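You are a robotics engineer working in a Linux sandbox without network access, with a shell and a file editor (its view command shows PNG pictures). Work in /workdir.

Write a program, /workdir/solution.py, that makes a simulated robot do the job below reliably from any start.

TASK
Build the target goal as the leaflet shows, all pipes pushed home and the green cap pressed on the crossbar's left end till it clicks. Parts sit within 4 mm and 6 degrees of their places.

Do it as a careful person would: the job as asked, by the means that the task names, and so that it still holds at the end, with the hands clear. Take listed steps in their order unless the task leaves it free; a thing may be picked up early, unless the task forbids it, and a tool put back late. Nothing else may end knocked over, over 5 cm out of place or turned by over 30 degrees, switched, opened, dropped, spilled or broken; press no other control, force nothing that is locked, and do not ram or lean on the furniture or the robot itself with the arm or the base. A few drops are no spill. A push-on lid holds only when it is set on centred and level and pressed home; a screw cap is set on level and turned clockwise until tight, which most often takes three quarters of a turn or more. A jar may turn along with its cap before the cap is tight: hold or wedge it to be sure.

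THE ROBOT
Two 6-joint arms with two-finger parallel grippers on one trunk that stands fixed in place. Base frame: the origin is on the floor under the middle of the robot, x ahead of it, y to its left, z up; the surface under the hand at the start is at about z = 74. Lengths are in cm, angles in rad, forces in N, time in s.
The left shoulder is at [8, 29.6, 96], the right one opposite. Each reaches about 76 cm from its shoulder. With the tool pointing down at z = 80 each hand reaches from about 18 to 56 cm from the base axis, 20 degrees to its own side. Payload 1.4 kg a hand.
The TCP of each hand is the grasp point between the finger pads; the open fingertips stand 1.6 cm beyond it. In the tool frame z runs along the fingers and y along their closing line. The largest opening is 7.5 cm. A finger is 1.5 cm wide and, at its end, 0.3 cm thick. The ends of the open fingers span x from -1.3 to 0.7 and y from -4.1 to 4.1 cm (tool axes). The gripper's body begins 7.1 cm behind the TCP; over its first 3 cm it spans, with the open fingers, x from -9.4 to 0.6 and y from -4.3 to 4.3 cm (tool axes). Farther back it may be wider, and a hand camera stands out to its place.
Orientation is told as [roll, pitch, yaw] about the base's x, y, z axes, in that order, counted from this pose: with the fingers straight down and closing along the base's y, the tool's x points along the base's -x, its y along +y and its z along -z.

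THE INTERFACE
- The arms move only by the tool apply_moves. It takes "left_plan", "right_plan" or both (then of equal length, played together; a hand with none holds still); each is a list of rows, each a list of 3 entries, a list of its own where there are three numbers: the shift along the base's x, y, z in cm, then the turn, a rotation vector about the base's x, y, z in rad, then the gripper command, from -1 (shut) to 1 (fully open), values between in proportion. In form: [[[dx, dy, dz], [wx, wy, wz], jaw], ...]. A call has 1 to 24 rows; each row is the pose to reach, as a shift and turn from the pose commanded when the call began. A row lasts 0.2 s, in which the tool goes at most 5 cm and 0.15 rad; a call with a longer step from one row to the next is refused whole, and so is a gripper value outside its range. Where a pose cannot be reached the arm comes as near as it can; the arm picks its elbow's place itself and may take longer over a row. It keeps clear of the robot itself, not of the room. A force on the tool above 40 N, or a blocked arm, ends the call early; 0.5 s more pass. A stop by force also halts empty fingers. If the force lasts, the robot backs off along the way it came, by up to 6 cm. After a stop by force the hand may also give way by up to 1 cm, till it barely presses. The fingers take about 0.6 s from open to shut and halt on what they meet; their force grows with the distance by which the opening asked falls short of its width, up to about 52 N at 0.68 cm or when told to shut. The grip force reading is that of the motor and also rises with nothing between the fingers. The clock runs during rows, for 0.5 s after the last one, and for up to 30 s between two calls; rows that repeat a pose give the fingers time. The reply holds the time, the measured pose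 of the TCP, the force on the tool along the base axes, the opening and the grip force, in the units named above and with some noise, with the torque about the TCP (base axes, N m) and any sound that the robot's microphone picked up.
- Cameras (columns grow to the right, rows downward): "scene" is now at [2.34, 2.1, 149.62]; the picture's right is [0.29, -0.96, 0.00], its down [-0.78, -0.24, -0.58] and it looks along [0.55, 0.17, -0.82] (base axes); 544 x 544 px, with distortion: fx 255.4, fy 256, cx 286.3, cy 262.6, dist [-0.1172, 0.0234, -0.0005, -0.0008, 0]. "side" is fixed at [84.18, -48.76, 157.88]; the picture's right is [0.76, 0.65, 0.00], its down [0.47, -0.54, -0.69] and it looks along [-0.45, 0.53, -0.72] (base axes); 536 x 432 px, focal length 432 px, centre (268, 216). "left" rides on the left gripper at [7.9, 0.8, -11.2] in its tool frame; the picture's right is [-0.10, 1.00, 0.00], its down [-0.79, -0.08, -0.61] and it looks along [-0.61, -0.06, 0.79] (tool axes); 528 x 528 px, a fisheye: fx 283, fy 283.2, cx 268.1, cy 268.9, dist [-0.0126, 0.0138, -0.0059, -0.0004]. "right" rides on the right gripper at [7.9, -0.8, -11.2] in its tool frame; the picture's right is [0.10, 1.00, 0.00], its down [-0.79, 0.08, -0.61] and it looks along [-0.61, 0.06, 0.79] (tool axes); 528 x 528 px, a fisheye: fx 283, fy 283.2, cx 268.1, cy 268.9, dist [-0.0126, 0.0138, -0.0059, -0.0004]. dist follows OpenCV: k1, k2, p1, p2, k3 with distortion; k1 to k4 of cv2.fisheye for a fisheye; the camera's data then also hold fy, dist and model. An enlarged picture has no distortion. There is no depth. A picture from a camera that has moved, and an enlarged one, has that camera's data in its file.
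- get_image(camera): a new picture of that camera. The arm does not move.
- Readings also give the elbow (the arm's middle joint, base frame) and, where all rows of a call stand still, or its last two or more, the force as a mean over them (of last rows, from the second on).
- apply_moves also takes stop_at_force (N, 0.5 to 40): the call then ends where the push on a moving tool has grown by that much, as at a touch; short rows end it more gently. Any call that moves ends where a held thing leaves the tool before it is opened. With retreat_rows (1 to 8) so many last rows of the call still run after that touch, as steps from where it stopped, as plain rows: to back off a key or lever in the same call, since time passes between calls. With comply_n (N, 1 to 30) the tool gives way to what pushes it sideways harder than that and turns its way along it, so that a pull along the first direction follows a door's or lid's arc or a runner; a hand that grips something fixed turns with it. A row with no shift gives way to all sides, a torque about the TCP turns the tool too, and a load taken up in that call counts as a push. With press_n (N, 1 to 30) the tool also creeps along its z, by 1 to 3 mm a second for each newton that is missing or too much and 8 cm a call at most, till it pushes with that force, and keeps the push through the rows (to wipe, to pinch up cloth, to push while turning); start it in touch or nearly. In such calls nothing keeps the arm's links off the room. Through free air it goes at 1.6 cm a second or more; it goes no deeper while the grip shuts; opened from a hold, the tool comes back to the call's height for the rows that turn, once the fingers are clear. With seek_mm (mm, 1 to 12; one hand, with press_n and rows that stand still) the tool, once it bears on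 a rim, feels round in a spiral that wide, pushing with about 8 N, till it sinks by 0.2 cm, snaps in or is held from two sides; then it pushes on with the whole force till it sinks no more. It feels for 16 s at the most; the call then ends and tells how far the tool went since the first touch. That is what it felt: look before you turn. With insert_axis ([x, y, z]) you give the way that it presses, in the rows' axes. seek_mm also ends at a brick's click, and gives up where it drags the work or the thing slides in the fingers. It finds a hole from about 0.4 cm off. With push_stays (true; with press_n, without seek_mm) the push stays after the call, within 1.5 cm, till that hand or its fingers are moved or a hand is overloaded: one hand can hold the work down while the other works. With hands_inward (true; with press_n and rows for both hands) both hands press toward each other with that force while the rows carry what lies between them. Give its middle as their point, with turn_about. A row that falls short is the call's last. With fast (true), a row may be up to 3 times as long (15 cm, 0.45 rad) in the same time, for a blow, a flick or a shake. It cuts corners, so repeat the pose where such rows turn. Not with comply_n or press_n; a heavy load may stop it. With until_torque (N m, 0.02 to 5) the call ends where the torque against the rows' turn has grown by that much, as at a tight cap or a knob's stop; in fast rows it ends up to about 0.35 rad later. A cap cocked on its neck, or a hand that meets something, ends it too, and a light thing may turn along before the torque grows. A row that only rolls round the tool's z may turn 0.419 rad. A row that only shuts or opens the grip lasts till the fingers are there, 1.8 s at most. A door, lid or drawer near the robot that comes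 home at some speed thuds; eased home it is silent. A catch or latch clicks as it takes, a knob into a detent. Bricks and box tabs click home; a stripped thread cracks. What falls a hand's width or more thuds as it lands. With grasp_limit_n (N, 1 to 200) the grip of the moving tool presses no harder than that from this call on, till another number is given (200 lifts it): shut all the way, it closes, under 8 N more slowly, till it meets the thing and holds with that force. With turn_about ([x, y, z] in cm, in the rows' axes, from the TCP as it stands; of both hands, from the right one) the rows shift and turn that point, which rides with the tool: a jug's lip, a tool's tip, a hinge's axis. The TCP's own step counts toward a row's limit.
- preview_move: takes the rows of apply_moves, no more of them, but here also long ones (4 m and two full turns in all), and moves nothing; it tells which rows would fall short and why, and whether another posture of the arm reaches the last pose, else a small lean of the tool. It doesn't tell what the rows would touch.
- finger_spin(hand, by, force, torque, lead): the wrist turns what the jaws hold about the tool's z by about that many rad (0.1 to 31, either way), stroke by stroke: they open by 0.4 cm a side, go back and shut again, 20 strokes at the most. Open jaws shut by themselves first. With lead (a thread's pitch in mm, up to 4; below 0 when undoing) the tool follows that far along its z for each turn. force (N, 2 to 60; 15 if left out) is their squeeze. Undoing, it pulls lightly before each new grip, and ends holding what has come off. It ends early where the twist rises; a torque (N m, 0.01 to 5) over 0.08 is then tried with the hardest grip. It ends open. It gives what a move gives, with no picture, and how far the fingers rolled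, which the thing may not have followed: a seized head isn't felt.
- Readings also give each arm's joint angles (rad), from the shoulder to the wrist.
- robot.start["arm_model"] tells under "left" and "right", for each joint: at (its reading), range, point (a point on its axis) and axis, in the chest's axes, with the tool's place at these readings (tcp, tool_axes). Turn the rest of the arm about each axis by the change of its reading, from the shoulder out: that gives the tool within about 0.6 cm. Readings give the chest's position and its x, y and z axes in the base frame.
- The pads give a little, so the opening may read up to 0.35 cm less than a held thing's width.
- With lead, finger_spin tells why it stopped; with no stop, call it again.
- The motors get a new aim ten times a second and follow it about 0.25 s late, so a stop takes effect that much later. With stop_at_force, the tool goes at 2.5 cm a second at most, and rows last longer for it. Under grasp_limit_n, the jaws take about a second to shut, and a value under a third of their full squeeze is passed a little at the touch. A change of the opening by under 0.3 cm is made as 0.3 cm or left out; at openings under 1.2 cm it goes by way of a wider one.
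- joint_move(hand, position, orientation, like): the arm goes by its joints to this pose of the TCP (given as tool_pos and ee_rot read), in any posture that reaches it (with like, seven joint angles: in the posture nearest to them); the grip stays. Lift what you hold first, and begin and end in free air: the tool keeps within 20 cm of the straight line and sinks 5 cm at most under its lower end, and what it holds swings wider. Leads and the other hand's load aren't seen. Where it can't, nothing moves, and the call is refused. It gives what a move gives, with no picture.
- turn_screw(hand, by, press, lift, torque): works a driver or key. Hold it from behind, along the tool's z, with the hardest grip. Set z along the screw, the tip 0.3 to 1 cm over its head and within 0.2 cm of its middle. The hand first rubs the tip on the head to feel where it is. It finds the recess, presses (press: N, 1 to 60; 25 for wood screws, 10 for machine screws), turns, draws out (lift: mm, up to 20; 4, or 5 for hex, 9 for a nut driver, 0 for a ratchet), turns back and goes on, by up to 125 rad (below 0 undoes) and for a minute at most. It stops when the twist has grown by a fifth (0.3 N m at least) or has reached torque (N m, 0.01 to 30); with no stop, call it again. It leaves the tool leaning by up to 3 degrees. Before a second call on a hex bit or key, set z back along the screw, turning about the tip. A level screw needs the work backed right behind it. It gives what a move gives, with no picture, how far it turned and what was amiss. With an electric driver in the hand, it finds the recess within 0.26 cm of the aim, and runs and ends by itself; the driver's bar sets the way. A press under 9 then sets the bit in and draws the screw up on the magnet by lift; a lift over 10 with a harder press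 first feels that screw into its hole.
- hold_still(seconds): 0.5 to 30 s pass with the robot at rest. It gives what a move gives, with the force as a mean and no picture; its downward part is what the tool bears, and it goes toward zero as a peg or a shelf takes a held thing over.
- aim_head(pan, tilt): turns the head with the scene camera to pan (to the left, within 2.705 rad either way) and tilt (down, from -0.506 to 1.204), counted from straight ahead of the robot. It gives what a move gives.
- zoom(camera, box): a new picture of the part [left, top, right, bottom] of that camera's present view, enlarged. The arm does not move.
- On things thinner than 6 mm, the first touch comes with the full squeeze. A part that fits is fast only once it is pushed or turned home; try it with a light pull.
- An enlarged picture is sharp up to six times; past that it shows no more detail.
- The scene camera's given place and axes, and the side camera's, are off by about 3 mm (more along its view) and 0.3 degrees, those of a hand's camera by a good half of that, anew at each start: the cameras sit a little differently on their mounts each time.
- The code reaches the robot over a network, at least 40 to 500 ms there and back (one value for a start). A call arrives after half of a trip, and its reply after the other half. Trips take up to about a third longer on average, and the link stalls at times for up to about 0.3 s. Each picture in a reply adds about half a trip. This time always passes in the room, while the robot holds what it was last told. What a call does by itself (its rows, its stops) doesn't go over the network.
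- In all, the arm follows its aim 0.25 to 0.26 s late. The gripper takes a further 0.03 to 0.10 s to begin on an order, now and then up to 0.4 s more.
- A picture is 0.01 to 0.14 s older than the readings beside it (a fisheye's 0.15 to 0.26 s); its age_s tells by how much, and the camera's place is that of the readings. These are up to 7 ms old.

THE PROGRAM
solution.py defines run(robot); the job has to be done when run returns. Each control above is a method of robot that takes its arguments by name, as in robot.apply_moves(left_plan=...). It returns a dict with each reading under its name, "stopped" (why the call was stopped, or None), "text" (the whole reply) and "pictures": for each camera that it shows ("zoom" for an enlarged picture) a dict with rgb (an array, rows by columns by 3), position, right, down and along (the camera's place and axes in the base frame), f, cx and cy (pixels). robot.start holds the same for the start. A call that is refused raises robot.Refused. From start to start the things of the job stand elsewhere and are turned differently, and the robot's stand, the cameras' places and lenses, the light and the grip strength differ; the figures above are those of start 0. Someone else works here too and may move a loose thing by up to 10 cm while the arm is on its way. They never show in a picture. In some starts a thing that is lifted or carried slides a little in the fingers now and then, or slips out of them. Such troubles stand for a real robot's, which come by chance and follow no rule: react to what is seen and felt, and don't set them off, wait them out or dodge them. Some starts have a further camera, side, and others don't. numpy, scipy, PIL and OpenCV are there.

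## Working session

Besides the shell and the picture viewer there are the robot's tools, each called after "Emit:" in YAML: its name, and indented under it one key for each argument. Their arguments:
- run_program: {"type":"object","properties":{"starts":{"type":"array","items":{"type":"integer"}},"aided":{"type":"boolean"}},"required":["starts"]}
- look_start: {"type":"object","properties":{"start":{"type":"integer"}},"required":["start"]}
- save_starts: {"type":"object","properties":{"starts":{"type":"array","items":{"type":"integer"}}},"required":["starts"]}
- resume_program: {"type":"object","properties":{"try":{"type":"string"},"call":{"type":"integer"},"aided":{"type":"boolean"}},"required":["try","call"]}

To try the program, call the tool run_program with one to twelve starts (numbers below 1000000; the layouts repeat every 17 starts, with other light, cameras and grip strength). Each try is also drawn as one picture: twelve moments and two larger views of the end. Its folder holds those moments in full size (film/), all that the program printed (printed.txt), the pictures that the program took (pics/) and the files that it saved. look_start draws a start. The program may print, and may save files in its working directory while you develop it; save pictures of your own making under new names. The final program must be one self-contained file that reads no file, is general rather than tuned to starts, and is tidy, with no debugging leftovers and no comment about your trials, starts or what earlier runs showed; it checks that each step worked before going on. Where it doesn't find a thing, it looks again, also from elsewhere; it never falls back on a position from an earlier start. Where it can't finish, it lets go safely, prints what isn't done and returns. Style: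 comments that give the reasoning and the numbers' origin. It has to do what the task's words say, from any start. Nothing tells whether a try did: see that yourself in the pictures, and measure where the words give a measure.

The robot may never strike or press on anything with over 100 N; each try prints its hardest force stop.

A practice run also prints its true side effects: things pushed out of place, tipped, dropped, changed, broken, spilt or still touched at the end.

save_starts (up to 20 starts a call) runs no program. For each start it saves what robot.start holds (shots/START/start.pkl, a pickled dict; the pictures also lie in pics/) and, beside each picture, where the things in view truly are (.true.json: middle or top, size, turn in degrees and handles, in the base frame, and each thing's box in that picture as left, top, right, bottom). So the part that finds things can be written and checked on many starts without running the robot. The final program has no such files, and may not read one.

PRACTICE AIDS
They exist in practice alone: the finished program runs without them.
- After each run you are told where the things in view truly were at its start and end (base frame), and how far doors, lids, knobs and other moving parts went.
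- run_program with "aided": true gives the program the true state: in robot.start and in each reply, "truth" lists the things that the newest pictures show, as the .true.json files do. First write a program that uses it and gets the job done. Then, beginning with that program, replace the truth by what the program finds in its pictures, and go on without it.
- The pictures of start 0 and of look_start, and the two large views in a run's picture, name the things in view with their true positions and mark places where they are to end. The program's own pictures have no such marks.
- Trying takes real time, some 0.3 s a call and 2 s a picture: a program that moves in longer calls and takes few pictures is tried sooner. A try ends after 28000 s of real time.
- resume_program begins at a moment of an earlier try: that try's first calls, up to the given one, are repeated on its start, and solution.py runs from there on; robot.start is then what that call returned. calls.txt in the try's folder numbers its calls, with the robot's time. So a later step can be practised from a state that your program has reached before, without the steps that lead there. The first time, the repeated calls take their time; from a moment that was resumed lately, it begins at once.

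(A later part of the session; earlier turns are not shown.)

```bash
cd /workdir && cat src/20_parts.py; cat devtail.py | head -150; cat exp/f1.py; cat lg.sh; cat ed.py
```

```text
# ======================================================================================
# The kit. Sizes are measured from enlarged pictures. Each part has its origin in the
# middle of its underside as it is fitted, with z up, y to the left and x to the back.
# ======================================================================================

TABLE = 74.0                 # height of the table top, from the robot's description
TRAY = 74.6                  # floor of the two trays
CRADLE = 76.83               # axis of a pipe on its cradles
PIPE, PIPE_BORE = 1.065, 0.78         # radii of half-inch pipe
FITTING, FITTING_BORE = 1.415, 1.18   # radii of sockets, caps and the tees' stems
HALF_WIDTH, HALF_DEPTH = 12.5, 6.0    # from the frame's middle to its four sockets
SOCKET_TOP, SOCKET_FLOOR = 5.86, 2.87
PLATE = 0.35                 # top of the frame's green plate
SLOT_X, SLOT_PITCH, SLOT_TOP = -0.5, 6.8, 2.15
SHORT, LONG = 12.97, 16.97   # lengths of the pipes
BAR_SHAFT, BAR = 31.3, 33.35  # the crossbar up to its collar, and with it
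BAR_BALANCE = 17.5           # the collar draws its centre of mass off the middle
CAP_HEIGHT, CAP_DEPTH = 2.0, 1.8
NET_HEIGHT, PAD_HEIGHT = 8.0, 10.97
TEE_AXIS, TEE_HALF, TEE_DEPTH = 3.88, 2.19, 2.4
DISC = 2.7                   # radius of a target
TARGET_HEIGHT = {"yellow": 7.7, "blue": 11.7, "orange": 7.7}   # leaflet, left to right


def frame_shape():
    w, d, h, stub = HALF_WIDTH, HALF_DEPTH, FITTING, 3.4
    solids = [box((-7.2, d), (-w, w), (0, PLATE), "green"),
              Tube((d, stub - w, h), (d, w - stub, h), PIPE, "white", ends=(False, False))]
    for side in (1, -1):
        y = side * w
        solids += [Tube((stub - d, y, h), (d - stub, y, h), PIPE, "white", ends=(False, False)),
                   Tube((d, y, h), (d, y - side * stub, h), FITTING, "white", ends=(False, True))]
        for x in (d, -d):
            end = x - np.sign(x) * stub
            solids += [Tube((x, y, 0), (x, y, SOCKET_TOP), FITTING, "white", FITTING_BORE),
                       Tube((x, y, 0.1), (x, y, SOCKET_FLOOR), FITTING - 0.1),
                       Tube((x, y, h), (end, y, h), FITTING, "white", ends=(False, True))]
    for y in (SLOT_PITCH, 0, -SLOT_PITCH):
        for dx, dy in ((0.83, 1.13), (0.44, 0.74)):      # the block, and the slot in it
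            solids.append(box((SLOT_X - dx, SLOT_X + dx), (y - dy, y + dy), (PLATE, SLOT_TOP), "black"))
    return solids


def pipe_shape(length):
    return [Tube((0, 0, 0), (0, 0, length), PIPE, "white", PIPE_BORE)]


def bar_shape():
    """The crossbar runs along its z from the free end to the collar."""
    return [Tube((0, 0, 0), (0, 0, BAR_SHAFT), PIPE, "white", PIPE_BORE, (True, False)),
            Tube((0, 0, BAR_SHAFT), (0, 0, BAR), FITTING, "white")]


def cap_shape(colour):
    """The low dome on top has no edge of its own, so the model ends at the shoulder."""
    return [Tube((0, 0, 0), (0, 0, CAP_HEIGHT), FITTING, colour)]


def pad_shape():
    return [Tube((0, 0, 0), (0, 0, PAD_HEIGHT), 1.99, "red", 1.33)]


def tee_shape():
    return [Tube((0, 0, 0), (0, 0, TEE_AXIS - 1.1), FITTING, "white", FITTING_BORE, (True, False)),
            Tube((0, -TEE_HALF, TEE_AXIS), (0, TEE_HALF, TEE_AXIS), 1.47, "white", 1.28)]


def net_shape():
    rail = (1.42 - HALF_WIDTH, HALF_WIDTH - 1.42)
    sleeves = [Tube((0, y, 0), (0, y, NET_HEIGHT), 1.46, "black", 1.29) for y in (HALF_WIDTH, -HALF_WIDTH)]
    rails = [box((-0.25, 0.25), rail, zs, "black") for zs in ((0, 0.8), (NET_HEIGHT - 0.8, NET_HEIGHT))]
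    return sleeves + rails + [box((-0.05, 0.05), rail, (0.8, NET_HEIGHT - 0.8))]


def target_shape(colour):
    """A disc with a white ring on each face, on a stem with a tapered tip."""
    middle = TARGET_HEIGHT[colour] - DISC
    stem = box((-0.4, 0.4), (-0.7, 0.7), (0.26, middle - DISC + 0.1)).corners
    tip = itertools.product((-0.27, 0.27), (-0.57, 0.57), [0])
    return [Tube((-0.4, 0, middle), (0.4, 0, middle), DISC, colour, chamfer=0.1),
            Tube((-0.43, 0, middle), (0.43, 0, middle), 1.76, "white", 1.1),
            Hull([*tip, *stem, middle * Z], colour)]


def leaflet_shape():
    """An A3 sheet that leans back by 30 degrees."""
    sheet = box((0, 0.2), (-21, 21), (0, 29.7)).corners
    return [Hull(apply(turn(Y * 30 * DEG), sheet), "white")]


@functools.cache
def cradle_shape():
    return [box((-0.9, 0.9), ys, (TRAY, top))
            for ys, top in (((-2.3, 2.3), 75.7), ((1.2, 2.1), 77.1), ((-2.1, -1.2), 77.1))]


@functools.cache
def holder_shape():
    return [box((-0.9, 0.9), (-1.2, 1.2), (TABLE, 76.6))]


def palm_shape(lens):
    """The gripper without fingers, in its tool frame: slide, motor, plug, stalk and camera."""
    back = apply(lens, -2.3 * Z)
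    return [box((-9.4, 0.6), (-4.3, 4.3), (-9.3, -7.1)), Tube((-4.4, 0, -9.3), (-4.4, 0, -19.5), 3.0),
            box((-9.4, -7), (-1.5, 1.5), (-12.5, -9.3)),
            Tube((-1.4, 0, -12.5), back, 0.7), Tube(apply(lens, -0.4 * Z), back, 1.45)]


@functools.lru_cache
def fingers_shape(opening):
    outline = [(0.6, 0, 1.5), (0.6, 0.3, 1.5), (-0.4, 0, 1.6), (-0.4, 0.3, 1.6),
               (-1.5, 0, -7.1), (0.4, 2.6, -6.1), (0.4, 2.6, -7.1),
               (-7.4, 0, -6.1), (-7.4, 0, -7.1), (-8.4, 2.6, -6.1), (-8.4, 2.6, -7.1)]
    return [Hull([(x, side * (opening / 2 + y), z) for x, y, z in outline]) for side in (1, -1)]


# The tool's pose in a part's frame, the part's width there, and how little it is liked.
Grasp = namedtuple("Grasp", "tool width cost")
# What like parts share: their solids, the turns that leave them looking the same, their
# grasps, the ways that they can rest (first as they are laid out) and the squeeze in N.
Kind = namedtuple("Kind", "solids twins grasps rests squeeze")

UPRIGHT, LYING, SIDEWAYS, UPSIDE_DOWN = (turn(v * np.pi) for v in (0 * Z, Y / 2, X / 2, Y))
ROUND = pose(R=spin(Z, np.arange(0, 360, 15) * DEG))
TWO_WAYS = ROUND[::12]


def grasps(width, heights, pitches, yaws=(0,), bite=0.0, cost=0.0):
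    """Grasps on a part's z axis, which passes `bite` beyond the TCP."""
    return [Grasp(pose(Z * height, tool_axes(yaw * DEG, pitch * DEG)) @ shift((0.2, 0, -bite)),
                  width, cost + (pitch / 120) ** 2)
            for height, pitch, yaw in itertools.product(heights, pitches, yaws)]


def either_end(length):
    return np.concatenate([ROUND, ROUND @ turn(Y * np.pi, Z * length / 2)])


def pipe_kind(length):
    heights = np.linspace(length / 2, length - 1.7, 3)
    return Kind(pipe_shape(length), either_end(length),
                grasps(2 * PIPE, heights, range(-90, 91, 15)), [LYING, UPRIGHT], 200)


def cap_kind(colour):
    held = grasps(2 * FITTING, [1.25], range(-90, 91, 15), bite=0.75)
    held += grasps(2 * FITTING, [1.5], (37, 42, 46, 49, 51, 53, 55), bite=1.2, cost=0.5)     # at full stretch
    from_below = grasps(2 * FITTING, [1.0], range(120, 241, 30), bite=0.9, cost=1)
    return Kind(cap_shape(colour), ROUND, held + from_below, [UPRIGHT, LYING, UPSIDE_DOWN], 200)


def target_kind(colour):
    middle = TARGET_HEIGHT[colour] - DISC
    by_rim = grasps(2 * DISC, [middle], range(-15, 61, 15))
    by_faces = grasps(0.8, [middle + 1], range(-75, 76, 25), [90], cost=1.5)
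    from_flat = grasps(2 * DISC, [middle], (-90, -60, 75, 90, 120), bite=1.3, cost=1)
    return Kind(target_shape(colour), TWO_WAYS, by_rim + by_faces + from_flat, [UPRIGHT, LYING], 200)


def tee_kind():
    by_ends = grasps(2 * TEE_HALF, [TEE_AXIS], range(-90, 121, 15), bite=-0.1)
    across = grasps(2.94, [TEE_AXIS], range(-90, 91, 15), [90])
    by_stem = grasps(2 * FITTING, [1.3], (60, 90, 120, 150), range(0, 180, 30), bite=0.8, cost=1)
    return Kind(tee_shape(), TWO_WAYS, by_ends + across + by_stem, [UPRIGHT, LYING, SIDEWAYS], 200)


def net_kind():
    on_sleeve = grasps(2.92, (4.0, 6.0), range(15, 91, 15), range(30, 151, 15), bite=0.3)
    held = [g._replace(tool=shift(-HALF_WIDTH * Y) @ g.tool) for g in on_sleeve]
    return Kind(net_shape(), TWO_WAYS, held, [UPRIGHT, LYING], 200)


def kit():
    """The names and kinds of all things, those first that are the hardest to mistake."""
    bar = Kind(bar_shape(), ROUND,
               grasps(2 * FITTING, [BAR - 0.8], range(-90, 91, 15), bite=0.7)
               + grasps(2 * PIPE, (14, 17, 23, 26), (-120, -105, -90, -60, -45, 45, 60, 75, 90, 105, 120)),
               [LYING], 200)
    pad = Kind(pad_shape(), either_end(PAD_HEIGHT),
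               grasps(3.98, (5.5, 7.5, 9.5), range(-90, 91, 15)), [UPRIGHT, LYING], 15)
    return [("leaflet", Kind(leaflet_shape(), ROUND[:1], [], [UPRIGHT], 0)),
            ("frame", Kind(frame_shape(), ROUND[:1], [], [UPRIGHT], 0)),
            ("net", net_kind()), *[(colour + " target", target_kind(colour)) for colour in TARGET_HEIGHT],
            *[("pad", pad)] * 2, *[("short pipe", pipe_kind(SHORT))] * 2, ("crossbar", bar),
            *[("long pipe", pipe_kind(LONG))] * 2, *[("tee", tee_kind())] * 2,
            ("green cap", cap_kind("green")), *[("black cap", cap_kind("black"))] * 2]


# ---------------------------------------------------------------- development only
import pickle,sys,os,time,types,io,glob,traceback,shutil
from PIL import Image
np.set_printoptions(precision=2,suppress=True,linewidth=200)
_G=globals()
class _P(pickle.Pickler):
    def persistent_id(s,o):
        if isinstance(o,type) and _G.get(o.__name__) is o: return o.__name__
        if isinstance(o,Tap): return 'TAP'
def _load(f,tap):
    u=pickle.Unpickler(open(f,'rb')); u.persistent_load=lambda n: tap if n=='TAP' else _G[n]; return u.load()
_LOG=[None];_T0=time.time()
def log(*a):
    if _LOG[0] is None: _LOG[0]=open('log.txt','w')
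    print('%4d'%(time.time()-_T0),'#%d'%Tap.n,*a,file=_LOG[0],flush=True)
class Tap:
    n=0
    def __init__(s,r): s.r=r; s.start=r.start; s.Refused=r.Refused; s.calls=[]; s.truth={}
    def __getattr__(s,name):
        def f(**k):
            t=time.time(); r=getattr(s.r,name)(**k); Tap.n+=1
            d=dict(r); d['pictures']={a:{x:y for x,y in v.items() if x!='rgb'} for a,v in r.get('pictures',{}).items()}
            s.calls.append((Tap.n,name,k,d,time.time()-t)); s.last=r
            odd=[l for l in r['text'].split('\n')[1:] if not l.startswith(('left_','right_','chest','head','left joints','right joints','stops so far'))]
            if name not in('zoom','get_image') and (odd or r['stopped']): log('  REPLY',odd,r['stopped'])
            return r
        return f
def checkpoint(job,tag):
    _P(open('cp_%04d.pkl'%Tap.n,'wb')).dump((job,Tap.n,tag)); log('CHECKPOINT',tag)
def overlay(view,sets,k=1):
    im=np.ascontiguousarray(np.clip(view.rgb,0,255).astype(np.uint8))
    for e in sets:
        if not len(e): continue
        off,w=e.match(2.5)
        for p,o,ww in zip(e.uv,off,w):
            cv2.circle(im,tuple(np.round(p*8).astype(int).tolist()),6,(0,255,0) if ww>0 and abs(o)<1.2 else (255,0,255),-1,cv2.LINE_AA,3)
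    return im
def wrap(cls,name,before=None,after=None):
    if not hasattr(cls,name): return
    f=getattr(cls,name)
    def g(s,*a,**k):
        c=before(s,*a,**k) if before else None
        t=time.time(); r=f(s,*a,**k)
        if after: after(s,r,c,time.time()-t,*a,**k)
        return r
    setattr(cls,name,g)
def _refit(s,r,c,dt,views,parts,*a,**k):
    if QUIET[0] or not r: return
    cams=[[n for n,c in s.cameras.items() if c is v.camera][0] for v in views]
    log('  view',*['%s%d'%(c[0],v.f[0]) for c,v in zip(cams,views)],'n%d'%(NS[0]-c),' '.join('%s:%d/%d'%(p.name.replace(' ','')[:6],v[0]*100,v[1]*100) for p,v in r.items()))
    for view in views:
        b=s.blockers(view.camera)
        if len(parts)==1 or view.f[0]<300 or cams[0]=='scene': Image.fromarray(overlay(view,[Edges(view,p,[x[1:] for x in b if x[0] is not p]) for p in s.known if view.shows(view.pixels(apply(p.pose,p.skin))).any()])).save('ov_%04d.jpg'%view.n,quality=88)
NS=[0]
wrap(Room,'study',before=lambda *a:NS.__setitem__(0,NS[0]+1))
wrap(Room,'refit',before=lambda *a:NS[0],after=_refit)
wrap(Room,'snap',after=lambda s,r,*a,**k:setattr(r,'n',Tap.n))
QUIET=[0]
def _sb(s,part,*a): QUIET[0]=1; SC.clear()
def _sa(s,r,c,dt,part,*a): QUIET[0]=0; log('search',part.name,part.known,part.centre,'z',part.pose[:3,2],np.array(SC),'%.0fs'%dt)
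SC=[]
wrap(Room,'search',_sb,_sa); wrap(Room,'suppose',after=lambda s,r,*a:SC.append(r))
wrap(Part,'lose',before=lambda s:log('LOST',s.name,s.centre))
def _sbinit(s,*a): log('SETBACK',*a); SB.append(Tap.n); Exception.__init__(s,*a)
Setback.__init__=_sbinit
def gname(g):
    R=g.tool[:3,:3]; return 'at%s z%s x%s w%.1f'%(g.tool[:3,3].round(1),R[:,2].round(1),R[:,0].round(1),g.width)
def _route(s,r,c,dt,part,*a):
    log('route',part.name,part.centre,r[0],r[1].name if r[0]=='pick' else '',gname(r[2]) if r[0] in('pick','pass') else '','%.1fs'%dt)
wrap(Planner,'route',after=_route)
MOVES=[]
def _follow(s,r,c,dt,arm,post,*a,**k):
    post=np.atleast_2d(post); e=arm.q-post[-1]; MOVES.append((arm.name,c,post,arm.q,arm.motors,arm.weight(arm.q),Tap.n))
    log('  move',arm.name,len(post),arm.hand.pose[:3,3],'err',arm.hand.pose[:3,3]-arm.tool_at(post[-1])[:3,3],'dq',((post[-1]-c[0])*1e3).round().astype(int),'e',(e*1e3).round().astype(int),'F',arm.force.round(0))
wrap(Rig,'follow',before=lambda s,arm,*a,**k:(arm.q,arm.motors,arm.slack),after=_follow)
wrap(Rig,'grip',after=lambda s,r,c,dt,arm,*a,**k:log('  grip',arm.name,a,arm.opening,s.robot.last[arm.name+'_grip_force']))
def from_truth(job,truth):
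    names={'goal frame':'frame','post pad':'pad','tee fitting':'tee','slip cap':'black cap','net panel':'net'}
    for t in truth:
        n=names.get(t['name'],t['name']);c=np.array(t['centre']);R=rot(Z*(t['yaw']+90)*DEG)
        T=pose(c,R@rot(-Y*90*DEG))@shift(-Z*t['size'][2]/2) if t['tilt']>45 else pose((c[0],c[1],t['foot_top_z'][0]),R)
        p=[p for p in job.parts if p.name==n and not p.known][0]
        p.place(T);p.loosen((.1,.1,.03),(.001,.001,.5*DEG),shift(c));p.known=True
    job.note_stands()
def side(job,point,half=14):
    c=job.robot.start['pictures'].get('side')
    if c is None: return
    l=apply(inv(camera_pose(c)),point); u,v=Lens(c).project(l[None])[0]; h=int(half*c['f']/l[2]); u=int(np.clip(u,h,536-h));v=int(np.clip(v,h,432-h))
    Image.fromarray(job.robot.zoom(camera='side',box=[u-h,v-h,u+h,v+h])['pictures']['zoom']['rgb']).save('ov_%04d.jpg'%Tap.n)
def finish(job,seat):
    try: job.stand_back(seat)
    except Exception: log(traceback.format_exc())
    m=job.missing(); truth_report(job); log('DONE',m); print('missing',m,'setbacks',SB)
SB=[]
def run(robot):
    tap=Tap(robot)
    try:
        shutil.copy('/workdir/solution.py','solution_used.py')
        if robot.start.get('clock',1)>0:
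            job,Tap.n,tag=_load(open('/workdir/resume.txt').read().strip(),tap)
            tap.start=pickle.load(open(os.path.dirname(open('/workdir/resume.txt').read().strip())+'/start.pkl','rb'))
        else: job,tag=None,None
        pickle.dump(tap.start,open('start.pkl','wb'))
        experiment(tap,job,tag)
    except Exception: log(traceback.format_exc()); print(traceback.format_exc()[-150:])
    finally: pickle.dump((tap.calls,MOVES),open('calls.pkl','wb'))
def _watch(s,r,c,dt,part,seat,*a,**k):
    o=seat.offset(part); log('OFFSET',o[0],o[1]/DEG,'gates',seat.depth,'doubt',part.doubt(part.pose,seat.hosts[0])*sigmas(1,1/DEG))
wrap(Worker,'watch',after=_watch)
def _press(s,r,c,dt,part,seat,force,*a,**k):
    o=seat.offset(part); log('  press',force,'F',part.holder.force.round(1),o[0],o[1]/DEG,part.holder.opening)
wrap(Worker,'press',after=_press)
def truth_report(job):
    """believed against true places, frame axes"""
    t=job.robot.last.get('truth')
    if not t: return
    names={'goal frame':'frame','post pad':'pad','tee fitting':'tee','slip cap':'black cap','net panel':'net'}
    fr=[x for x in t if x['name']=='goal frame']
    if not fr: return
    c=np.array(fr[0]['centre']); F=pose((c[0],c[1],74),rot(Z*(fr[0]['yaw']+90)*DEG))
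    log('TRUE frame',c,fr[0]['yaw'],fr[0]['tilt'],'believed',job.frame.pose[:3,3])
    for p in job.parts[2:]:
        if p.fitted:
            xs=[x for x in t if names.get(x['name'],x['name'])==p.name]
            if xs:
                x=min(xs,key=lambda x:norm(np.array(x['centre'])-p.centre))
                log('TRUE',p.name,apply(inv(F),x['centre']),'yaw %.1f tilt %.1f'%(x['yaw']-fr[0]['yaw'],x['tilt']),np.array(x['foot_top_z'])-74,'believed',apply(inv(job.frame.pose),p.centre),rotvec((inv(job.frame.pose)@p.pose)[:3,:3])/DEG)
wrap(Worker,'inspect',after=lambda s,r,c,dt,part,seat,*a:log('END',seat.offset(part)[0],seat.offset(part)[1]/DEG))
def experiment(robot,job,tag):
    if job is None:
        job=Worker(robot); job.prepare(); tag=0
        Image.fromarray(np.uint8(np.clip(job.snap('scene',[apply(job.leaflet.pose,(3,-9,5))],13).rgb,0,255))).save('leaflet.jpg')
        checkpoint(job,0)
    for p,(n,k) in zip(job.parts,kit()): p.kind=k
    try:
        for i,(name,seat) in enumerate(job.steps()):
            if i<tag: continue
            log('STEP',i,name)
            job.complete(name,seat)
            side(job,job.frame.centre+8*Z,20); truth_report(job)
            checkpoint(job,i+1)
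    except (Setback,robot.Refused) as e: log(traceback.format_exc()); print('GAVE UP',e)
    finish(job,seat)
#!/bin/bash
# lg.sh run [from-call] [to-call] [pattern]
awk -v a=${2:-0} -v b=${3:-99999} '{n=substr($2,2)+0; if($2!~/^#/)n=last; last=n; if(n>=a&&n<=b)print}' /workdir/runs/$1*/log.txt | grep -E "${4:-STEP|route|OFFSET|press|END|REPLY|grip|SETB|Error}" | sed -e 's/gates.*//' -e 's/  */ /g' -e 's/^ *[0-9]* #/#/' | cut -c1-${W:-150}
import glob
def sub(key,old,new):
    f=glob.glob(f'/workdir/src/{key}*.py')[0] if key[0].isdigit() else key
    s=open(f).read(); assert s.count(old)==1,(f,s.count(old),old[:60]); open(f,'w').write(s.replace(old,new))
def span(key,a,b,new):
    f=glob.glob(f'/workdir/src/{key}*.py')[0] if key[0].isdigit() else key
    s=open(f).read(); assert s.count(a)==1,(f,s.count(a),a); i=s.index(a); j=s.index(b,i+1) if b else len(s); open(f,'w').write(s[:i]+new+s[j:])
```

```bash
cd /workdir && ls runs | tail -12; W=210 ./lg.sh 019*41 0 200 'STEP|route|OFFSET|press|END|REPLY|grip|SETB|move' | tail -70
```

```text
014_start32
014_start33
015_start10
015_start15
016_start15
016_start7
017_start15
018_start15
019_start37
019_start39
019_start41
019_start46
#129 REPLY ['stops so far: 2'] None
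#129 press 8 F [-0.9 0.7 5.2] [-0.35 0.17 -0.26] [ 0.32 0.75 -0. ] 2.04
#130 REPLY ['stops so far: 2'] None
#130 press 12 F [0.4 0.1 9.8] [-0.43 0.26 -0.3 ] [ 0.47 0.84 -0. ] 2.04
#131 REPLY ['stops so far: 2'] None
#131 press 16 F [-1. 0.2 16.2] [-0.61 0.3 -0.46] [ 0.66 1.13 -0. ] 2.04
#132 REPLY ['stops so far: 2'] None
#132 press 20 F [-0.3 0.3 20.3] [-1.02 0.38 -0.91] [ 0.87 1.7 -0. ] 2.04
#133 REPLY ['stops so far: 2'] None
#133 press 24 F [-1.6 0.6 23.6] [-1.08 0.45 -1.18] [ 0.99 1.84 -0. ] 2.04
#134 REPLY ['stops so far: 2'] None
#134 press 28 F [-0.7 0.6 26.9] [-1.32 0.61 -1.79] [ 1.21 2.43 -0. ] 2.04
#135 REPLY ['stops so far: 3', 'stopped in row 5 (left hand): the arm was blocked; the commanded pose is now the measured one'] stopped in row 5 (left hand): the arm was blocked; the commanded pose is now the m
#135 SETBACK stopped in row 5 (left hand): the arm was blocked; the commanded pose is now the measured one
#136 REPLY ['stops so far: 3'] None
#137 REPLY ['stops so far: 3'] None
#137 grip left (0, 200) 2.04 54.2
#138 REPLY ['stops so far: 3'] None
#138 grip left (3.84,) 3.84 0.1
#139 REPLY ['stops so far: 3'] None
#139 move left 3 [61.92 7.31 91.47] err [ 0.34 -0.12 0.54] dq [ -7 -195 235 -40 -5 -5] e [ 1 2 -17 2 3 -6] F [-0. -1. 0.]
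#141 REPLY ['stops so far: 3'] None
#142 REPLY ['stops so far: 3'] None
#142 move right 28 [ 25.57 -33.05 107.6 ] err [-0.45 -0.18 -0.68] dq [ -417 -1499 798 936 924 556] e [-26 -22 35 -8 -16 0] F [-0. -0. 0.]
#143 REPLY ['stops so far: 3'] None
#143 move left 3 [61.54 7.4 90.82] err [-0.1 -0.04 -0.08] dq [ -4 20 -32 47 -10 6] e [2 0 1 3 3 2] F [-2. 0. -0.]
#145 REPLY ['stops so far: 3'] None
#145 move left 5 [64.52 5.94 87.98] err [0.01 0.09 0.2 ] dq [ 7 208 -263 57 2 4] e [-2 -8 10 -6 -2 1] F [-2. 2. -1.]
#147 REPLY ['stops so far: 3'] None
#147 move left 1 [64.36 5.88 87.7 ] err [-0.16 -0.01 -0.1 ] dq [ 2 15 -26 21 3 -1] e [ 0 -5 13 -4 -2 0] F [-1. 1. -0.]
#149 REPLY ['stops so far: 3'] None
#149 move left 1 [64.61 5.78 88.09] err [ 0.13 -0.08 0.27] dq [ 2 11 -30 21 3 1] e [ 1 0 -8 0 4 2] F [ 1. -0. 1.]
#151 REPLY ['stops so far: 3'] None
#151 move left 1 [64.46 5.86 87.6 ] err [-0.04 -0.04 -0.21] dq [-3 -2 13 -4 -6 -3] e [ 1 0 8 -7 3 1] F [ 1. -1. -0.]
#153 REPLY ['stops so far: 3'] None
#153 grip left (0, 200) 2.04 53.7
#155 REPLY ['stops so far: 3'] None
#156 REPLY ['stops so far: 3'] None
#156 move right 27 [57.77 -1.5 86.89] err [-0.63 -0.21 -0.98] dq [ 675 1333 -380 -1064 -283 -1753] e [ 5 -4 48 -44 8 26] F [-1. 0. 1.]
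#158 REPLY ['stops so far: 3'] None
#158 press 4 F [ 1.9 -0.9 5.9] [-0.15 0.13 -0.06] [ 0.82 0.11 -0. ] 2.04
#159 REPLY ['stops so far: 3'] None
#159 press 8 F [ 0.9 -0.6 9.1] [-0.27 0.19 -0.27] [ 0.93 0.31 -0. ] 2.04
#160 REPLY ['stops so far: 3'] None
#160 press 12 F [ 0.2 -0. 12.8] [-0.39 0.25 -0.39] [ 1.13 0.41 -0. ] 2.04
#161 REPLY ['stops so far: 3'] None
#161 press 16 F [-1.9 0.9 15.1] [-0.61 0.39 -0.62] [ 1.29 0.84 -0. ] 2.04
#162 REPLY ['stops so far: 3'] None
#162 press 20 F [-0.6 0.5 19.1] [-0.82 0.48 -0.91] [ 1.46 1.19 -0. ] 2.02
#163 REPLY ['stops so far: 3'] None
#163 press 24 F [-3.5 1.3 24. ] [-1.05 0.57 -1.47] [ 1.67 1.77 -0. ] 2.02
#164 REPLY ['stops so far: 3'] None
#164 press 28 F [-0.9 0.3 28.9] [-1.17 0.67 -1.81] [ 1.82 1.96 -0. ] 2.02
#165 REPLY ['stops so far: 4', 'stopped in row 5 (left hand): the arm was blocked; the commanded pose is now the measured one'] stopped in row 5 (left hand): the arm was blocked; the commanded pose is now the m
#165 SETBACK stopped in row 5 (left hand): the arm was blocked; the commanded pose is now the measured one
 self.press(part, seat, force)
 File "solution.py", line 2029, in press
#166 REPLY ['stops so far: 4'] None
#167 REPLY ['stops so far: 4'] None
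#167 grip left (0, 200) 2.02 53.7
#168 REPLY ['stops so far: 4'] None
#168 grip left (3.8200000000000003,) 3.83 0.0
#169 REPLY ['stops so far: 4'] None
#169 move left 3 [61.75 7.23 91.17] err [ 0.24 -0.05 0.45] dq [ -8 -196 236 -40 -5 -5] e [-1 -3 -6 -5 -4 -3] F [ 1. -0. -0.]
#170 REPLY ['stops so far: 4'] None
#171 REPLY ['stops so far: 4'] None
#171 move left 27 [ 24.64 32.55 108.33] err [-0.15 -0.06 -0.07] dq [ -510 -1424 775 830 91 84] e [-1 -4 3 4 -3 1] F [-1. -0. 0.]
#172 REPLY ['stops so far: 4'] None
#173 REPLY ['stops so far: 4'] None
#173 move right 26 [ 25.37 -33.12 107.14] err [-0.67 -0.22 -1.12] dq [ -653 -1305 296 1116 291 1729] e [-45 -38 61 -18 -37 -12] F [ 0. -0. 1.]
```

```bash
cd /workdir && cat src/30_belief.py; cat dry.py; cat dry.sh
```

```text
# ======================================================================================
# What is known about the room: one Kalman filter over the poses of the parts, the hands
# and the cameras. Keeping them together matters, since the offset between a held part
# and its seat is known far better than where either of them is.
# ======================================================================================


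def sigmas(shift_by, turn_by):
    return np.r_[np.broadcast_to(shift_by, 3), np.broadcast_to(turn_by, 3)]


class Belief:
    def __init__(self):
        self.P = np.zeros((0, 0))
        self.unknowns = []

    def add(self, unknown, sigma):
        n = len(self.P)
        self.P = np.pad(self.P, (0, len(sigma)))
        self.P[n:, n:] = np.diag(np.square(sigma))
        self.unknowns.append(unknown)
        return slice(n, len(self.P))

    def save(self):
        return self.P.copy(), [u.value.copy() for u in self.unknowns]

    def restore(self, saved, step=None):
        """Goes back to a saved state, moved by `step` if one is given."""
        self.P = saved[0].copy()
        for unknown, value in zip(self.unknowns, saved[1]):
            unknown.value = value.copy() if step is None else unknown.moved(value, step[unknown.slot])

    def observe(self, H, miss, sigma):
        """Takes in that H times the unknowns should change by `miss`, give or take `sigma`."""
        gain = self.P @ H.T @ inv(H @ self.P @ H.T + np.diag(np.square(sigma)))
        self.restore(self.save(), gain @ miss)
        shrink = gain @ H @ self.P
        self.P -= (shrink + shrink.T) / 2


class Node:
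    """An uncertain pose (`value`) relative to a parent, or to the base if it has none."""

    def __init__(self, belief, value, sigma, parent=None):
        self.belief, self.value, self.parent = belief, value, parent
        self.slot = belief.add(self, sigma)

    @staticmethod
    def moved(value, step):
        return value @ pose(step[:3], rot(step[3:]))

    @property
    def pose(self):
        return self.value if self.parent is None else self.parent.pose @ self.value

    def motion(self):
        """How it moves, in base axes, with each of the filter's unknowns."""
        G = np.zeros((6, len(self.belief.P))) if self.parent is None else self.parent.motion()
        G[:, self.slot] += adjoint(self.pose)
        return G

    def loosen(self, shift_by, turn_by, frame=None):
        """Admits that it may have moved, along and about the axes of `frame`."""
        A = np.eye(6) if frame is None else adjoint(inv(self.pose) @ frame)
        self.belief.P[self.slot, self.slot] += A @ np.diag(sigmas(shift_by, turn_by) ** 2) @ A.T

    def fade(self, keep, sigma):
        """Lets an offset decay toward nought, with `sigma` as its lasting scatter."""
        P = self.belief.P
        self.value = between(np.eye(4), self.value, keep)
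        P[self.slot] *= keep
        P[:, self.slot] *= keep
        P[self.slot, self.slot] += np.diag(sigma ** 2) * (1 - keep ** 2)

    def place(self, value, parent=None):
        """Forgets all about it and sets it anew."""
        self.value, self.parent = value, parent
        self.belief.P[self.slot] = 0
        self.belief.P[:, self.slot] = 0

    def attach(self, parent):
        """From now on it rides with another parent; it stays where it is."""
        T, G, P = self.pose, self.motion(), self.belief.P
        if parent is not None:
            G -= parent.motion()
        F = adjoint(inv(T)) @ G
        self.parent, self.value = parent, T if parent is None else inv(parent.pose) @ T
        rows = F @ P
        P[self.slot], P[:, self.slot] = rows, rows.T
        P[self.slot, self.slot] = rows @ F.T

    def doubt(self, frame, other=None):
        """Standard deviations of its pose against another node, in the axes of `frame`."""
        G = adjoint(inv(frame)) @ (self.motion() - (0 if other is None else other.motion()))
        return np.sqrt(np.maximum(np.diag(G @ self.belief.P @ G.T), 0))


class Part(Node):
    def __init__(self, belief, name, kind):
        super().__init__(belief, np.eye(4), np.zeros(6))
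        self.name, self.kind, self.solids = name, kind, kind.solids
        self.colour = kind.solids[0].colour
        self.round = len(kind.twins) > 2
        self.is_pipe = self.round and self.colour == "white"
        self.skin = skin_of(kind.solids, 1.5)
        self.middle = (self.skin.min(axis=0) + self.skin.max(axis=0)) / 2
        self.reach = norm(self.skin - self.middle, axis=1).max()
        self.known = False      # its place is known
        self.fitted = False     # it is part of the goal
        self.holder = None      # the arm that carries it
        self.as_grasped = self.value     # its pose in that arm's hand when the fingers closed
        self.hints = []         # poses at which to look first if it is lost

    @property
    def centre(self):
        return apply(self.pose, self.middle)

    def unsettle(self, scale=1.0):
        """Admits a multiple of the shift (cm) and turn (degrees) that commonly goes unnoticed."""
        if self.holder:          # the pads leave it free to slide and swing between them
            shift_by, turn_by, axes = (0.15, 0.02, 0.15), (0.3, 2, 0.3), self.holder.hand.pose
        elif self.parent:        # seated on the goal
            shift_by, turn_by, axes = 0.04, 0.3, shift(self.centre)
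        else:
            shift_by, turn_by, axes = (0.12, 0.12, 0.03), (0.2, 0.2, 1.2), shift(self.centre)
        self.loosen(np.multiply(shift_by, scale), np.multiply(turn_by, scale * DEG), axes)

    def pierces(self, other):
        return distance_to(other.solids, apply(inv(other.pose) @ self.pose, self.skin)).min() < -0.6

    def lose(self):
        """Admits that it is not where it was thought to be."""
        self.hints = [self.pose]
        self.place(self.pose)
        self.known, self.holder = False, None

    def relabel(self, twin):
        """Counts its pose from another of the turns that look the same."""
        A, P = adjoint(inv(twin)), self.belief.P
        self.value, self.as_grasped = self.value @ twin, self.as_grasped @ twin
        P[self.slot] = A @ P[self.slot]
        P[:, self.slot] = P[:, self.slot] @ A.T

    def pin(self, points, other, direction, values, sigma):
        """Takes in where some of its points lie along a direction of another node or the base."""
        frame = np.eye(4) if other is None else other.pose
        points = apply(inv(frame) @ self.pose, points)
        G = adjoint(inv(frame)) @ (self.motion() - (0 if other is None else other.motion()))
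        H = np.c_[direction + 0 * points, np.cross(points, direction)] @ G
        self.belief.observe(H, values - points @ direction, np.full(len(points), sigma))


"""kinematic dry run of the planner on true layouts"""
from dev import *
GREEN=[(57,-11),(63,-27),(53.5,-26),(59,-32.5),(52,-32),(50.5,-33),(60,-30),(76.5,-33),(68,-30.5),(64,-33),(61,-26),(54.5,-27),(67,-15.5),(50.5,-26),(67,-20),(57,-32.5),(63,-28)]
NAMES={'goal frame':'frame','post pad':'pad','tee fitting':'tee','slip cap':'black cap','net panel':'net'}
ONLY=eval(os.environ.get("ONLY","()"))
class R:
    class Refused(Exception): pass
class Dry(Worker):
    def setq(s,arm,q): arm.read({arm.name+'_joint angles':np.insert(q,2,0),arm.name+'_opening':arm.opening,arm.name+'_force':[0,0,0]}); arm.command=arm.motors
    def follow(s,arm,post):
        post=np.atleast_2d(post); s.rows+=len(post); s.setq(arm,post[-1])
    def send(s,*a,**k): pass
    def grip(s,arm,opening,squeeze=200): arm.jaw=min(opening,7.5); arm.opening=arm.jaw or s.w
    def close(s,arm,part,grasp): s.w=grasp.width-.1; Worker.close(s,arm,part,grasp)
    def snap(s,*a): return None
    def orient(s,*a): return {}
    def locate(s,*a): return Fit(1,1,100)
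    def review(s,v): pass
    def watch(s,*a): return True
    def enter(s,part,seat,cameras): s.glide(part.holder,seat.in_line(part,seat.depth-.5)@inv(part.value))
    def push_home(s,part,seat,least):
        s.glide(part.holder,seat.in_line(part,0)@inv(part.value))
        s.clicked=True
        if b:=seat.hosts[0].holder:
            a=part.holder; res=[]
            for F in (16,24,32):
                push,at=-F*seat.pose[:3,2],part.pose[:3,3]
                qa,qb=a.q+a.strain(a.q,push,at),b.q+b.strain(b.q,-push,at)
                res.append(round(float(s.clearance(a,qa[None],3,b.bodies(qb))[0,0]),1))
            s.note('GAP%s lee%.2f/%.2f zl%s zr%s'%(res,a.leeway(qa),b.leeway(qb),a.hand.pose[:3,2].round(1),b.hand.pose[:3,2].round(1)))
    def note(s,t): s.out.append(t)
    def route(s,part,seat):
        t=time.time(); r=Worker.route(s,part,seat)
        s.note(r[0]+(r[1].name[0].upper() if r[0]=='pick' else '')+('(%.0fs)'%(time.time()-t) if time.time()-t>3 else '')+(gname(r[2]) if s.verbose and r[0] in('pick','pass') else '')); return r
    def post_helper(s,part,seat,force):
        t=time.time(); r=Worker.post_helper(s,part,seat,force)
        h=s.other(part.holder); m=seat.mouths[-1 if h is s.right else 0]; d=m-(s.scene if 'scene' in r else h.camera).pose[:3,3]
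        s.note(('NO' if 'scene' in r else '')+'%d/%d'%(norm(d),np.degrees(np.arccos(abs(unit(d)@unit(m-part.holder.camera.pose[:3,3])))))+('(%ds)'%(time.time()-t) if time.time()-t>3 else ''))
        return r
def make(n,verbose=False):
    r=R(); r.start=pickle.load(open(f'shots/{n}/start.pkl','rb')); job=Dry(r); job.rows=0; job.out=[]; job.verbose=verbose
    for a in job.arms: a.value=a.value*0
    L={}
    for f in glob.glob(f'shots/{n}/pics/*.true.json'):
        for t in json.load(open(f))['things']: L[(t['name'],tuple(t['centre']))]=t
    def put(name,T):
        p=[p for p in job.parts if p.name==name and not p.known][0]; p.place(T); p.known=True; job.note_support(p)
    for t in L.values():
        c=np.array(t['centre']);Rz=rot(Z*(t['yaw']+90)*DEG)
        put(NAMES.get(t['name'],t['name']),pose(c,Rz@rot(-Y*90*DEG))@shift(-Z*t['size'][2]/2) if t['tilt']>45 else pose((c[0],c[1],t['foot_top_z'][0]),Rz))
    put('green cap',shift((*GREEN[n],74)))
    f=job.frame.pose[:3,3]; put('leaflet',shift((f[0]+(14 if n==15 else 18),f[1],74)))
    for a in job.arms: job.setq(a,np.array([-0.15,-0.6,1.9,1.2,np.pi/2,0]))
    return job
def go(job,n,hook=None):
    res=[]
    for i,(name,seat) in enumerate(job.steps()):
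        job.out=[]; t=time.time()
        like=[p for p in job.parts if p.name==name and not p.fitted]
        part=min(like,key=lambda p:norm(p.centre-seat.mouths[0]))
        if hook: hook(job,i,part,seat)
        if ONLY and i not in ONLY: part.place(seat.pose); part.fitted=True; part.attach(job.frame); continue
        try: job.install(part,seat)
        except Setback as e:
            job.note('!!!! %s'%e)
            for a in job.arms: a.part=None; a.jaw=a.opening=4; job.setq(a,np.array([-0.15,-0.6,1.9,1.2,np.pi/2,0]))
            for p in job.parts: p.holder=None
            part.place(seat.pose); part.fitted=True; part.attach(job.frame)
        res.append('%d%s:'%(i,name[0])+' '.join(job.out).replace('pickL fit','L').replace('pickR fit','R'))
    print(n,' | '.join(res),flush=True)
if __name__=='__main__':
    for n in sys.argv[1:]: go(make(int(n)),int(n))
def upto(n,k,verbose=False):
    job=make(n,verbose)
    for i,(name,seat) in enumerate(job.steps()):
        part=min([p for p in job.parts if p.name==name and not p.fitted],key=lambda p:norm(p.centre-seat.mouths[0]))
        if i==k: return job,part,seat
        part.place(seat.pose); part.fitted=True; part.attach(job.frame)
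cd /workdir; (python3 - 0 1 2 3 4 5 6 7 < dry.py > tmp/d1.txt 2>&1 & python3 - 8 9 10 11 12 13 14 15 16 < dry.py > tmp/d2.txt 2>&1; wait); cat tmp/d1.txt tmp/d2.txt | sed -e 's/pick//g' -e 's/ fit//g' -e 's/ | /|/g' -e 's/ pass/>/g' -e 's/ \(1[0-9]\|2[0-9]\)\/[6-9][0-9]//g' -e 's/|[0-9]*\([a-z]\):/|\1/g' -e 's/ zl.*//'
```

```bash
cd /workdir && W=230 ./lg.sh 019*41 0 100 'STEP|route|OFFSET|press|END|stopped|grip|SETB|move|view' | head -120
```

```text
#3 move left 18 [ 23.97 32.65 131.94] err [-0.19 -0.09 0.28] dq [-477 -900 -353 -89 -4 -317] e [ 8 -1 -10 2 4 -2] F [ 0. -1. 0.]
#4 move right 16 [ 24.1 -32.61 131.71] err [-0.06 0.14 0.06] dq [ 424 -702 -523 -135 -9 560] e [ 4 -3 1 -2 -2 1] F [-0. 1. 0.]
#9 view l283 n1 leafle:100/50
#11 move left 28 [62.28 -4.78 91.93] err [ 0.03 0.01 -0.21] dq [ 629 1617 -322 -828 -452 -620] e [ 0 2 3 -5 0 -2] F [-0. -0. -0.]
#12 view l283 n3 leafle:99/50 frame:82/61 net:76/43 yellow:33/13 blueta:54/26 orange:38/17 tee:50/22 tee:56/12 greenc:93/85 blackc:93/85 blackc:70/37
#13 move left 17 [57.63 19.77 91.7 ] err [ 0.11 -0.01 0.14] dq [-256 -552 890 -338 617 783] e [-1 0 -4 0 -2 -3] F [ 1. -0. -0.]
#14 view l283 n2 leafle:99/94 frame:64/5 shortp:91/58 shortp:88/44 crossb:97/50 longpi:90/50
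#15 move left 21 [ 25.07 33.02 108.21] err [-0.1 0.02 -0.02] dq [ -378 -1051 122 1204 -169 -149] e [ 0 -3 2 2 2 0] F [ 0. -0. -1.]
#16 view r283 n1 leafle:100/50
#18 move right 25 [57.69 -7.11 91.16] err [-0.12 -0.13 -0.3 ] dq [ 405 1433 -144 -558 -777 -797] e [-2 0 10 -2 1 -1] F [ 0. -0. -0.]
#19 view r283 n2 leafle:99/50 frame:82/49 pad:86/50 pad:84/50 shortp:77/32 shortp:58/14 crossb:77/33 longpi:84/44 longpi:35/35
#21 move right 17 [ 58.24 -32.62 91.39] err [ 0.13 -0.15 -0.04] dq [-243 -421 764 -689 981 980] e [-2 4 -2 -6 3 7] F [ 0. -0. 0.]
#22 view r283 n2 leafle:98/50 frame:70/20 net:84/68 yellow:80/35 blueta:89/86 greenc:96/88 blackc:98/91 blackc:97/90
#23 move right 20 [ 26.12 -32.68 108.25] err [ 0.09 -0.05 0.2 ] dq [ -163 -1023 73 1221 -239 -186] e [-2 0 -5 -2 -2 -6] F [ 1. -0. 0.]
#24 STEP 0 short pipe
#25 view s344 n2 leafle:100/96 frame:57/40 net:76/70 yellow:34/6 blueta:76/33 orange:44/6 pad:80/30 pad:93/63 shortp:66/12 shortp:67/12 crossb:80/10 longpi:76/10 longpi:75/10 tee:67/41 tee:54/28 greenc:91/86 blackc:88/69 blackc:82
#26 view s1936 n1 net:94/59 blueta:85/49 orange:94/79 tee:95/50 tee:83/59 greenc:100/50 blackc:98/93 blackc:97/93
#26 view s1936 n1 yellow:88/76
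#26 route short pipe [64.63 16.48 76.56] pick left at[-0.1 0. 9.1] z[-0.9 0. -0.5] x[-0.5 0. 0.9] w2.1 0.8s
#28 move left 28 [59.78 16.52 80.46] err [-0.05 0.02 0.08] dq [ 409 1592 -796 -660 119 229] e [ 0 -6 9 -6 0 3] F [ 1. 1. -0.]
#29 view l559 n2 leafle:100/50 frame:71/32 shortp:95/50 crossb:75/50 longpi:100/50 longpi:100/50
#29 view l559 n1 shortp:97/90
#30 move left 5 [61.79 16.66 76.38] err [-0.36 0.09 -0.14] dq [ -8 177 -185 13 3 -10] e [ 1 -7 17 -1 2 0] F [ 1. -0. 1.]
#31 view l520 n2 leafle:82/50 frame:90/50 shortp:77/50 longpi:99/50
#31 view l520 n1 shortp:87/91
#32 move left 1 [62.2 16.58 76.7 ] err [0. 0.02 0.18] dq [ 1 9 -23 2 -2 2] e [ 0 -5 4 0 1 3] F [-1. 0. 0.]
#33 view l496 n2 leafle:83/50 frame:79/35 shortp:62/50 longpi:98/50
#33 view l496 n1 shortp:89/88
#34 grip left (0, 200) 2.01 54.2
#35 move left 6 [62.08 16.52 81.07] err [-0.01 0. -0.05] dq [ 0 -59 -66 125 0 0] e [ 0 7 -13 11 1 0] F [ 4. -0. 0.]
#36 view l283 n1 leafle:95/64 frame:85/65 shortp:94/64 crossb:93/39 longpi:100/50 longpi:82/50
#36 view l283 n1 shortp:90/90
#36 route short pipe [64.84 16.51 81.21] pass at[-0.1 0. 8.7] z[ 0.9 0. -0.5] x[-0.5 0. -0.9] w2.1 0.3s
#38 move left 26 [34.1 4.07 86.2 ] err [-0.09 -0.02 -0.13] dq [ 506 -975 1487 -753 -44 -175] e [ 1 2 2 -1 -1 1] F [ 0. -0. -0.]
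#39 move right 21 [37.59 -1.56 90.92] err [-0.02 -0.09 -0.01] dq [ 617 1020 -130 -568 -504 1032] e [-3 3 -3 7 -4 -5] F [0. 0. 0.]
#40 view r283 n3 leafle:100/50 frame:51/28 net:77/50 yellow:48/9 blueta:83/50 shortp:78/14 crossb:62/24 longpi:5/11 longpi:21/23 tee:61/41 tee:68/35 blackc:95/85
#40 view r283 n2 shortp:87/50
#41 move right 1 [37.76 -1.53 91.12] err [-0.11 -0.01 -0.16] dq [-1 0 -8 -9 6 11] e [ 0 0 8 -6 -1 3] F [1. 0. 0.]
#42 move right 5 [37.98 0.96 87.43] err [-0.04 -0.03 -0.1 ] dq [ 54 99 7 -134 19 55] e [0 2 0 2 0 1] F [ 0. -0. 0.]
#43 view r283 n2 leafle:100/50 frame:64/39 blueta:70/41 tee:44/28 tee:58/40 greenc:90/80 blackc:95/84 blackc:93/84
#43 view r283 n3 shortp:62/11
#44 move right 1 [38.05 0.96 87.5 ] err [ 0.03 -0.02 -0.12] dq [ 1 -4 1 -4 -2 -3] e [-1 4 -1 -1 -3 -2] F [ 1. 1. -0.]
#45 view r283 n2 leafle:100/50 frame:65/35 tee:31/19 tee:63/39 greenc:91/84 blackc:95/84 blackc:93/84
#45 view r283 n3 shortp:65/5
#46 grip right (0, 200) 2.01 53.9
#47 grip left (3.8099999999999996,) 3.81 0.1
#48 move left 3 [31.93 5.62 89.94] err [ 0.1 -0.18 0.22] dq [ 13 -190 47 145 9 9] e [ 1 -4 2 -11 0 4] F [-0. 0. 1.]
#49 view r283 n2 leafle:100/50 frame:85/50 shortp:83/42 crossb:80/29 longpi:97/50 longpi:91/44 tee:52/36 tee:63/40 greenc:91/84 blackc:95/84 blackc:95/84
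#49 view r283 n2 shortp:81/5
#50 move left 21 [ 24.71 32.78 108.32] err [-0.16 -0.08 -0.06] dq [-922 -553 -460 1126 -94 -63] e [ 4 -2 1 7 1 0] F [ 1. -0. -0.]
#50 route short pipe [36.65 2.6 86.76] fit 0.3s
#52 move right 18 [64.16 5.22 90.85] err [-0.11 -0.53 0.03] dq [ 39 521 -936 -240 529 -1055] e [ -6 -13 17 8 1 0] F [-1. -1. -1.]
#53 view r283 n2 leafle:99/50 frame:78/49 shortp:81/27 crossb:69/22
#53 view r283 n2 shortp:67/39
#55 move left 34 [67.36 16.06 85.21] err [-0.05 0.1 0.09] dq [ 119 1890 -935 -1522 -996 884] e [-1 -7 11 -3 1 -2] F [-1. 0. -1.]
#56 view l283 n2 leafle:98/93 frame:73/51 net:74/50 blueta:74/49 shortp:96/50 shortp:63/14 crossb:78/50 greenc:82/63
#58 view r497 n2 frame:90/46
#58 view l495 n2 frame:82/53
#58 view r497 l495 n2 shortp:82/41
#58 OFFSET [-0.75 -1.14 5.43] [-1.57 2.06 0. ] 
#59 move right 8 [64.64 5.92 88.46] err [-0.19 -0.14 -0.68] dq [ 0 46 0 -81 -34 -14] e [ 0 6 3 8 0 -3] F [-2. -2. -1.]
#61 view r485 n2 frame:86/50
#61 view l490 n2 frame:81/61
#61 view r485 l490 n2 shortp:83/50
#61 OFFSET [-0.2 -0.26 3.01] [-1.16 1.58 0. ] 
#62 move right 2 [64.75 6.2 88.66] err [-0.04 0.13 -0.06] dq [ 0 0 0 -16 0 9] e [ 2 2 -1 -2 1 3] F [-0. 1. -1.]
#64 view r462 n2 frame:85/50
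#64 view l490 n2 frame:83/49
#64 view r462 l490 n2 shortp:85/50
#64 OFFSET [0.09 0.13 3.34] [-0.01 1.02 0. ] 
#65 move right 8 [64.6 6. 87.92] err [0.08 0.05 0.15] dq [ 0 -18 77 -64 0 -6] e [ 0 1 -6 1 0 1] F [-2. 1. 1.]
#67 view r486 n2 frame:87/50
#67 view l490 n2 frame:84/52
#67 view r486 l490 n2 shortp:78/50
#67 OFFSET [0.07 0.01 2.73] [ 0.24 0.19 -0. ] 
#68 press 4 F [ 0.3 -0. 4.8] [0. 0.05 2.58] [ 0.17 0.3 -0. ] 2.01
#69 press 8 F [2.5 1.8 5.7] [-0.14 -0.01 2.19] [ 0. 0.65 -0. ] 2.01
#70 press 12 F [2.4 1.7 9.6] [-0.39 -0.12 1.47] [-0.26 1.18 0. ] 2.01
#71 press 12 F [0.8 0.7 9.3] [-0.4 -0.17 1.21] [-0.26 1.11 0. ] 2.01
#72 press 16 F [ 4. 2.4 11.1] [-0.53 -0.21 -0.12] [-0.38 1.38 0. ] 2.01
#73 press 16 F [ 2.8 1.5 13.5] [-0.5 -0.2 -0.93] [-0.41 1.43 0. ] 2.01
#74 press 16 F [ 0.3 0.2 17.7] [-0.61 -0.26 -1.16] [-0.5 1.57 0. ] 2.01
#75 press 20 F [ 0.8 0.6 19. ] [-0.67 -0.3 -1.42] [-0.61 1.76 0. ] 2.01
#76 REPLY ['stops so far: 1', 'stopped in row 5 (right hand): the arm was blocked; the commanded pose is now the measured one'] stopped in row 5 (right hand): the arm was blocked; the commanded pose is now the measured one
#76 SETBACK stopped in row 5 (right hand): the arm was blocked; the commanded pose is now the measured one
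#78 grip right (0, 200) 2.01 53.9
#79 grip right (3.8099999999999996,) 3.81 0.0
#80 move right 4 [61.35 4.04 87.63] err [ 0.16 0.08 -0. ] dq [ 0 -211 312 -101 0 0] e [ 0 6 -10 1 0 0] F [2. 1. 0.]
#81 view s344 n2 leafle:100/93 frame:63/40 net:70/53 pad:94/52 shortp:46/12 crossb:72/10 longpi:74/10 longpi:71/10
#83 move right 29 [ 26.08 -32.73 108.18] err [ 0.05 0.11 -0.1 ] dq [ -705 -1490 588 1316 0 -15] e [ 4 -2 6 -6 -6 -13] F [ 0. 0. -1.]
#84 move left 17 [61.68 7.67 90.66] err [-0.01 0.2 -0.41] dq [ 391 -423 72 778 915 -980] e [ -2 -9 37 -35 5 5] F [ 0. -0. -0.]
#85 view l356 n1 leafle:98/63 frame:88/72 greenc:95/84
#85 view l356 n2 shortp:81/50
#86 move left 1 [61.32 7.69 90.32] err [-0.28 0.28 -0.72] dq [ 1 10 -40 35 -7 1] e [ -1 -7 37 -22 6 6] F [-0. 1. -1.]
#87 move left 5 [64.12 5.95 87.31] err [-0.34 0.02 -0.56] dq [ 9 209 -285 68 -1 0] e [ 2 -2 20 -4 1 0] F [-1. 1. -0.]
#88 view l283 n2 leafle:86/26 frame:77/71 net:94/50 blueta:59/35 shortp:75/22 greenc:91/84 blackc:93/85 blackc:78/42
#88 view l283 n2 shortp:79/50
#89 move left 1 [64.18 5.99 87.42] err [-0.29 0.08 -0.4 ] dq [ -2 6 -24 5 -3 2] e [ 1 -6 22 -6 3 7] F [-0. -0. 0.]
#90 view l283 n2 leafle:87/26 frame:80/76 net:93/50 blueta:66/40 shortp:66/16 greenc:91/84 blackc:93/85 blackc:78/42
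#90 view l283 n2 shortp:69/50
#91 move left 1 [64.27 5.93 87.38] err [-0.21 0.01 -0.43] dq [ -1 7 -25 9 -4 -8] e [ 1 -2 18 -8 3 6] F [ 1. -1. 0.]
#92 view l283 n2 leafle:87/26 frame:79/71 net:93/50 blueta:66/37 shortp:66/16 greenc:93/84 blackc:93/85 blackc:84/43
#92 view l283 n2 shortp:66/35
#93 move left 1 [64.28 6.07 87.32] err [-0.22 0.17 -0.49] dq [ -2 4 -23 11 -4 -5] e [-1 -4 23 -9 4 5] F [ 1. -1. -0.]
#94 view l283 n2 leafle:88/26 frame:79/70 net:95/50 blueta:66/41 shortp:76/22 greenc:85/59 blackc:93/85 blackc:78/42
#94 view l283 n2 shortp:70/35
#95 move left 1 [64.22 5.99 87.25] err [-0.26 0.12 -0.56] dq [ 3 4 -23 11 -3 -4] e [ 0 -4 25 -11 -1 -2] F [2. 0. 0.]
#96 grip left (0, 200) 2.04 54.1
#97 view l283 n2 leafle:93/46 frame:79/67 net:95/50 blueta:69/52 shortp:66/17 greenc:91/84 blackc:91/85 blackc:84/43
#97 view l283 n2 shortp:80/50
#99 move right 35 [67.56 -4.12 85.07] err [-0.22 0.01 0.01] dq [ 326 1907 -925 -1629 -795 1017] e [ 0 -9 18 -7 -2 0] F [-1. -1. 0.]
#100 view r283 n1 leafle:99/94 frame:93/83 shortp:50/50 shortp:82/50 crossb:100/50
```

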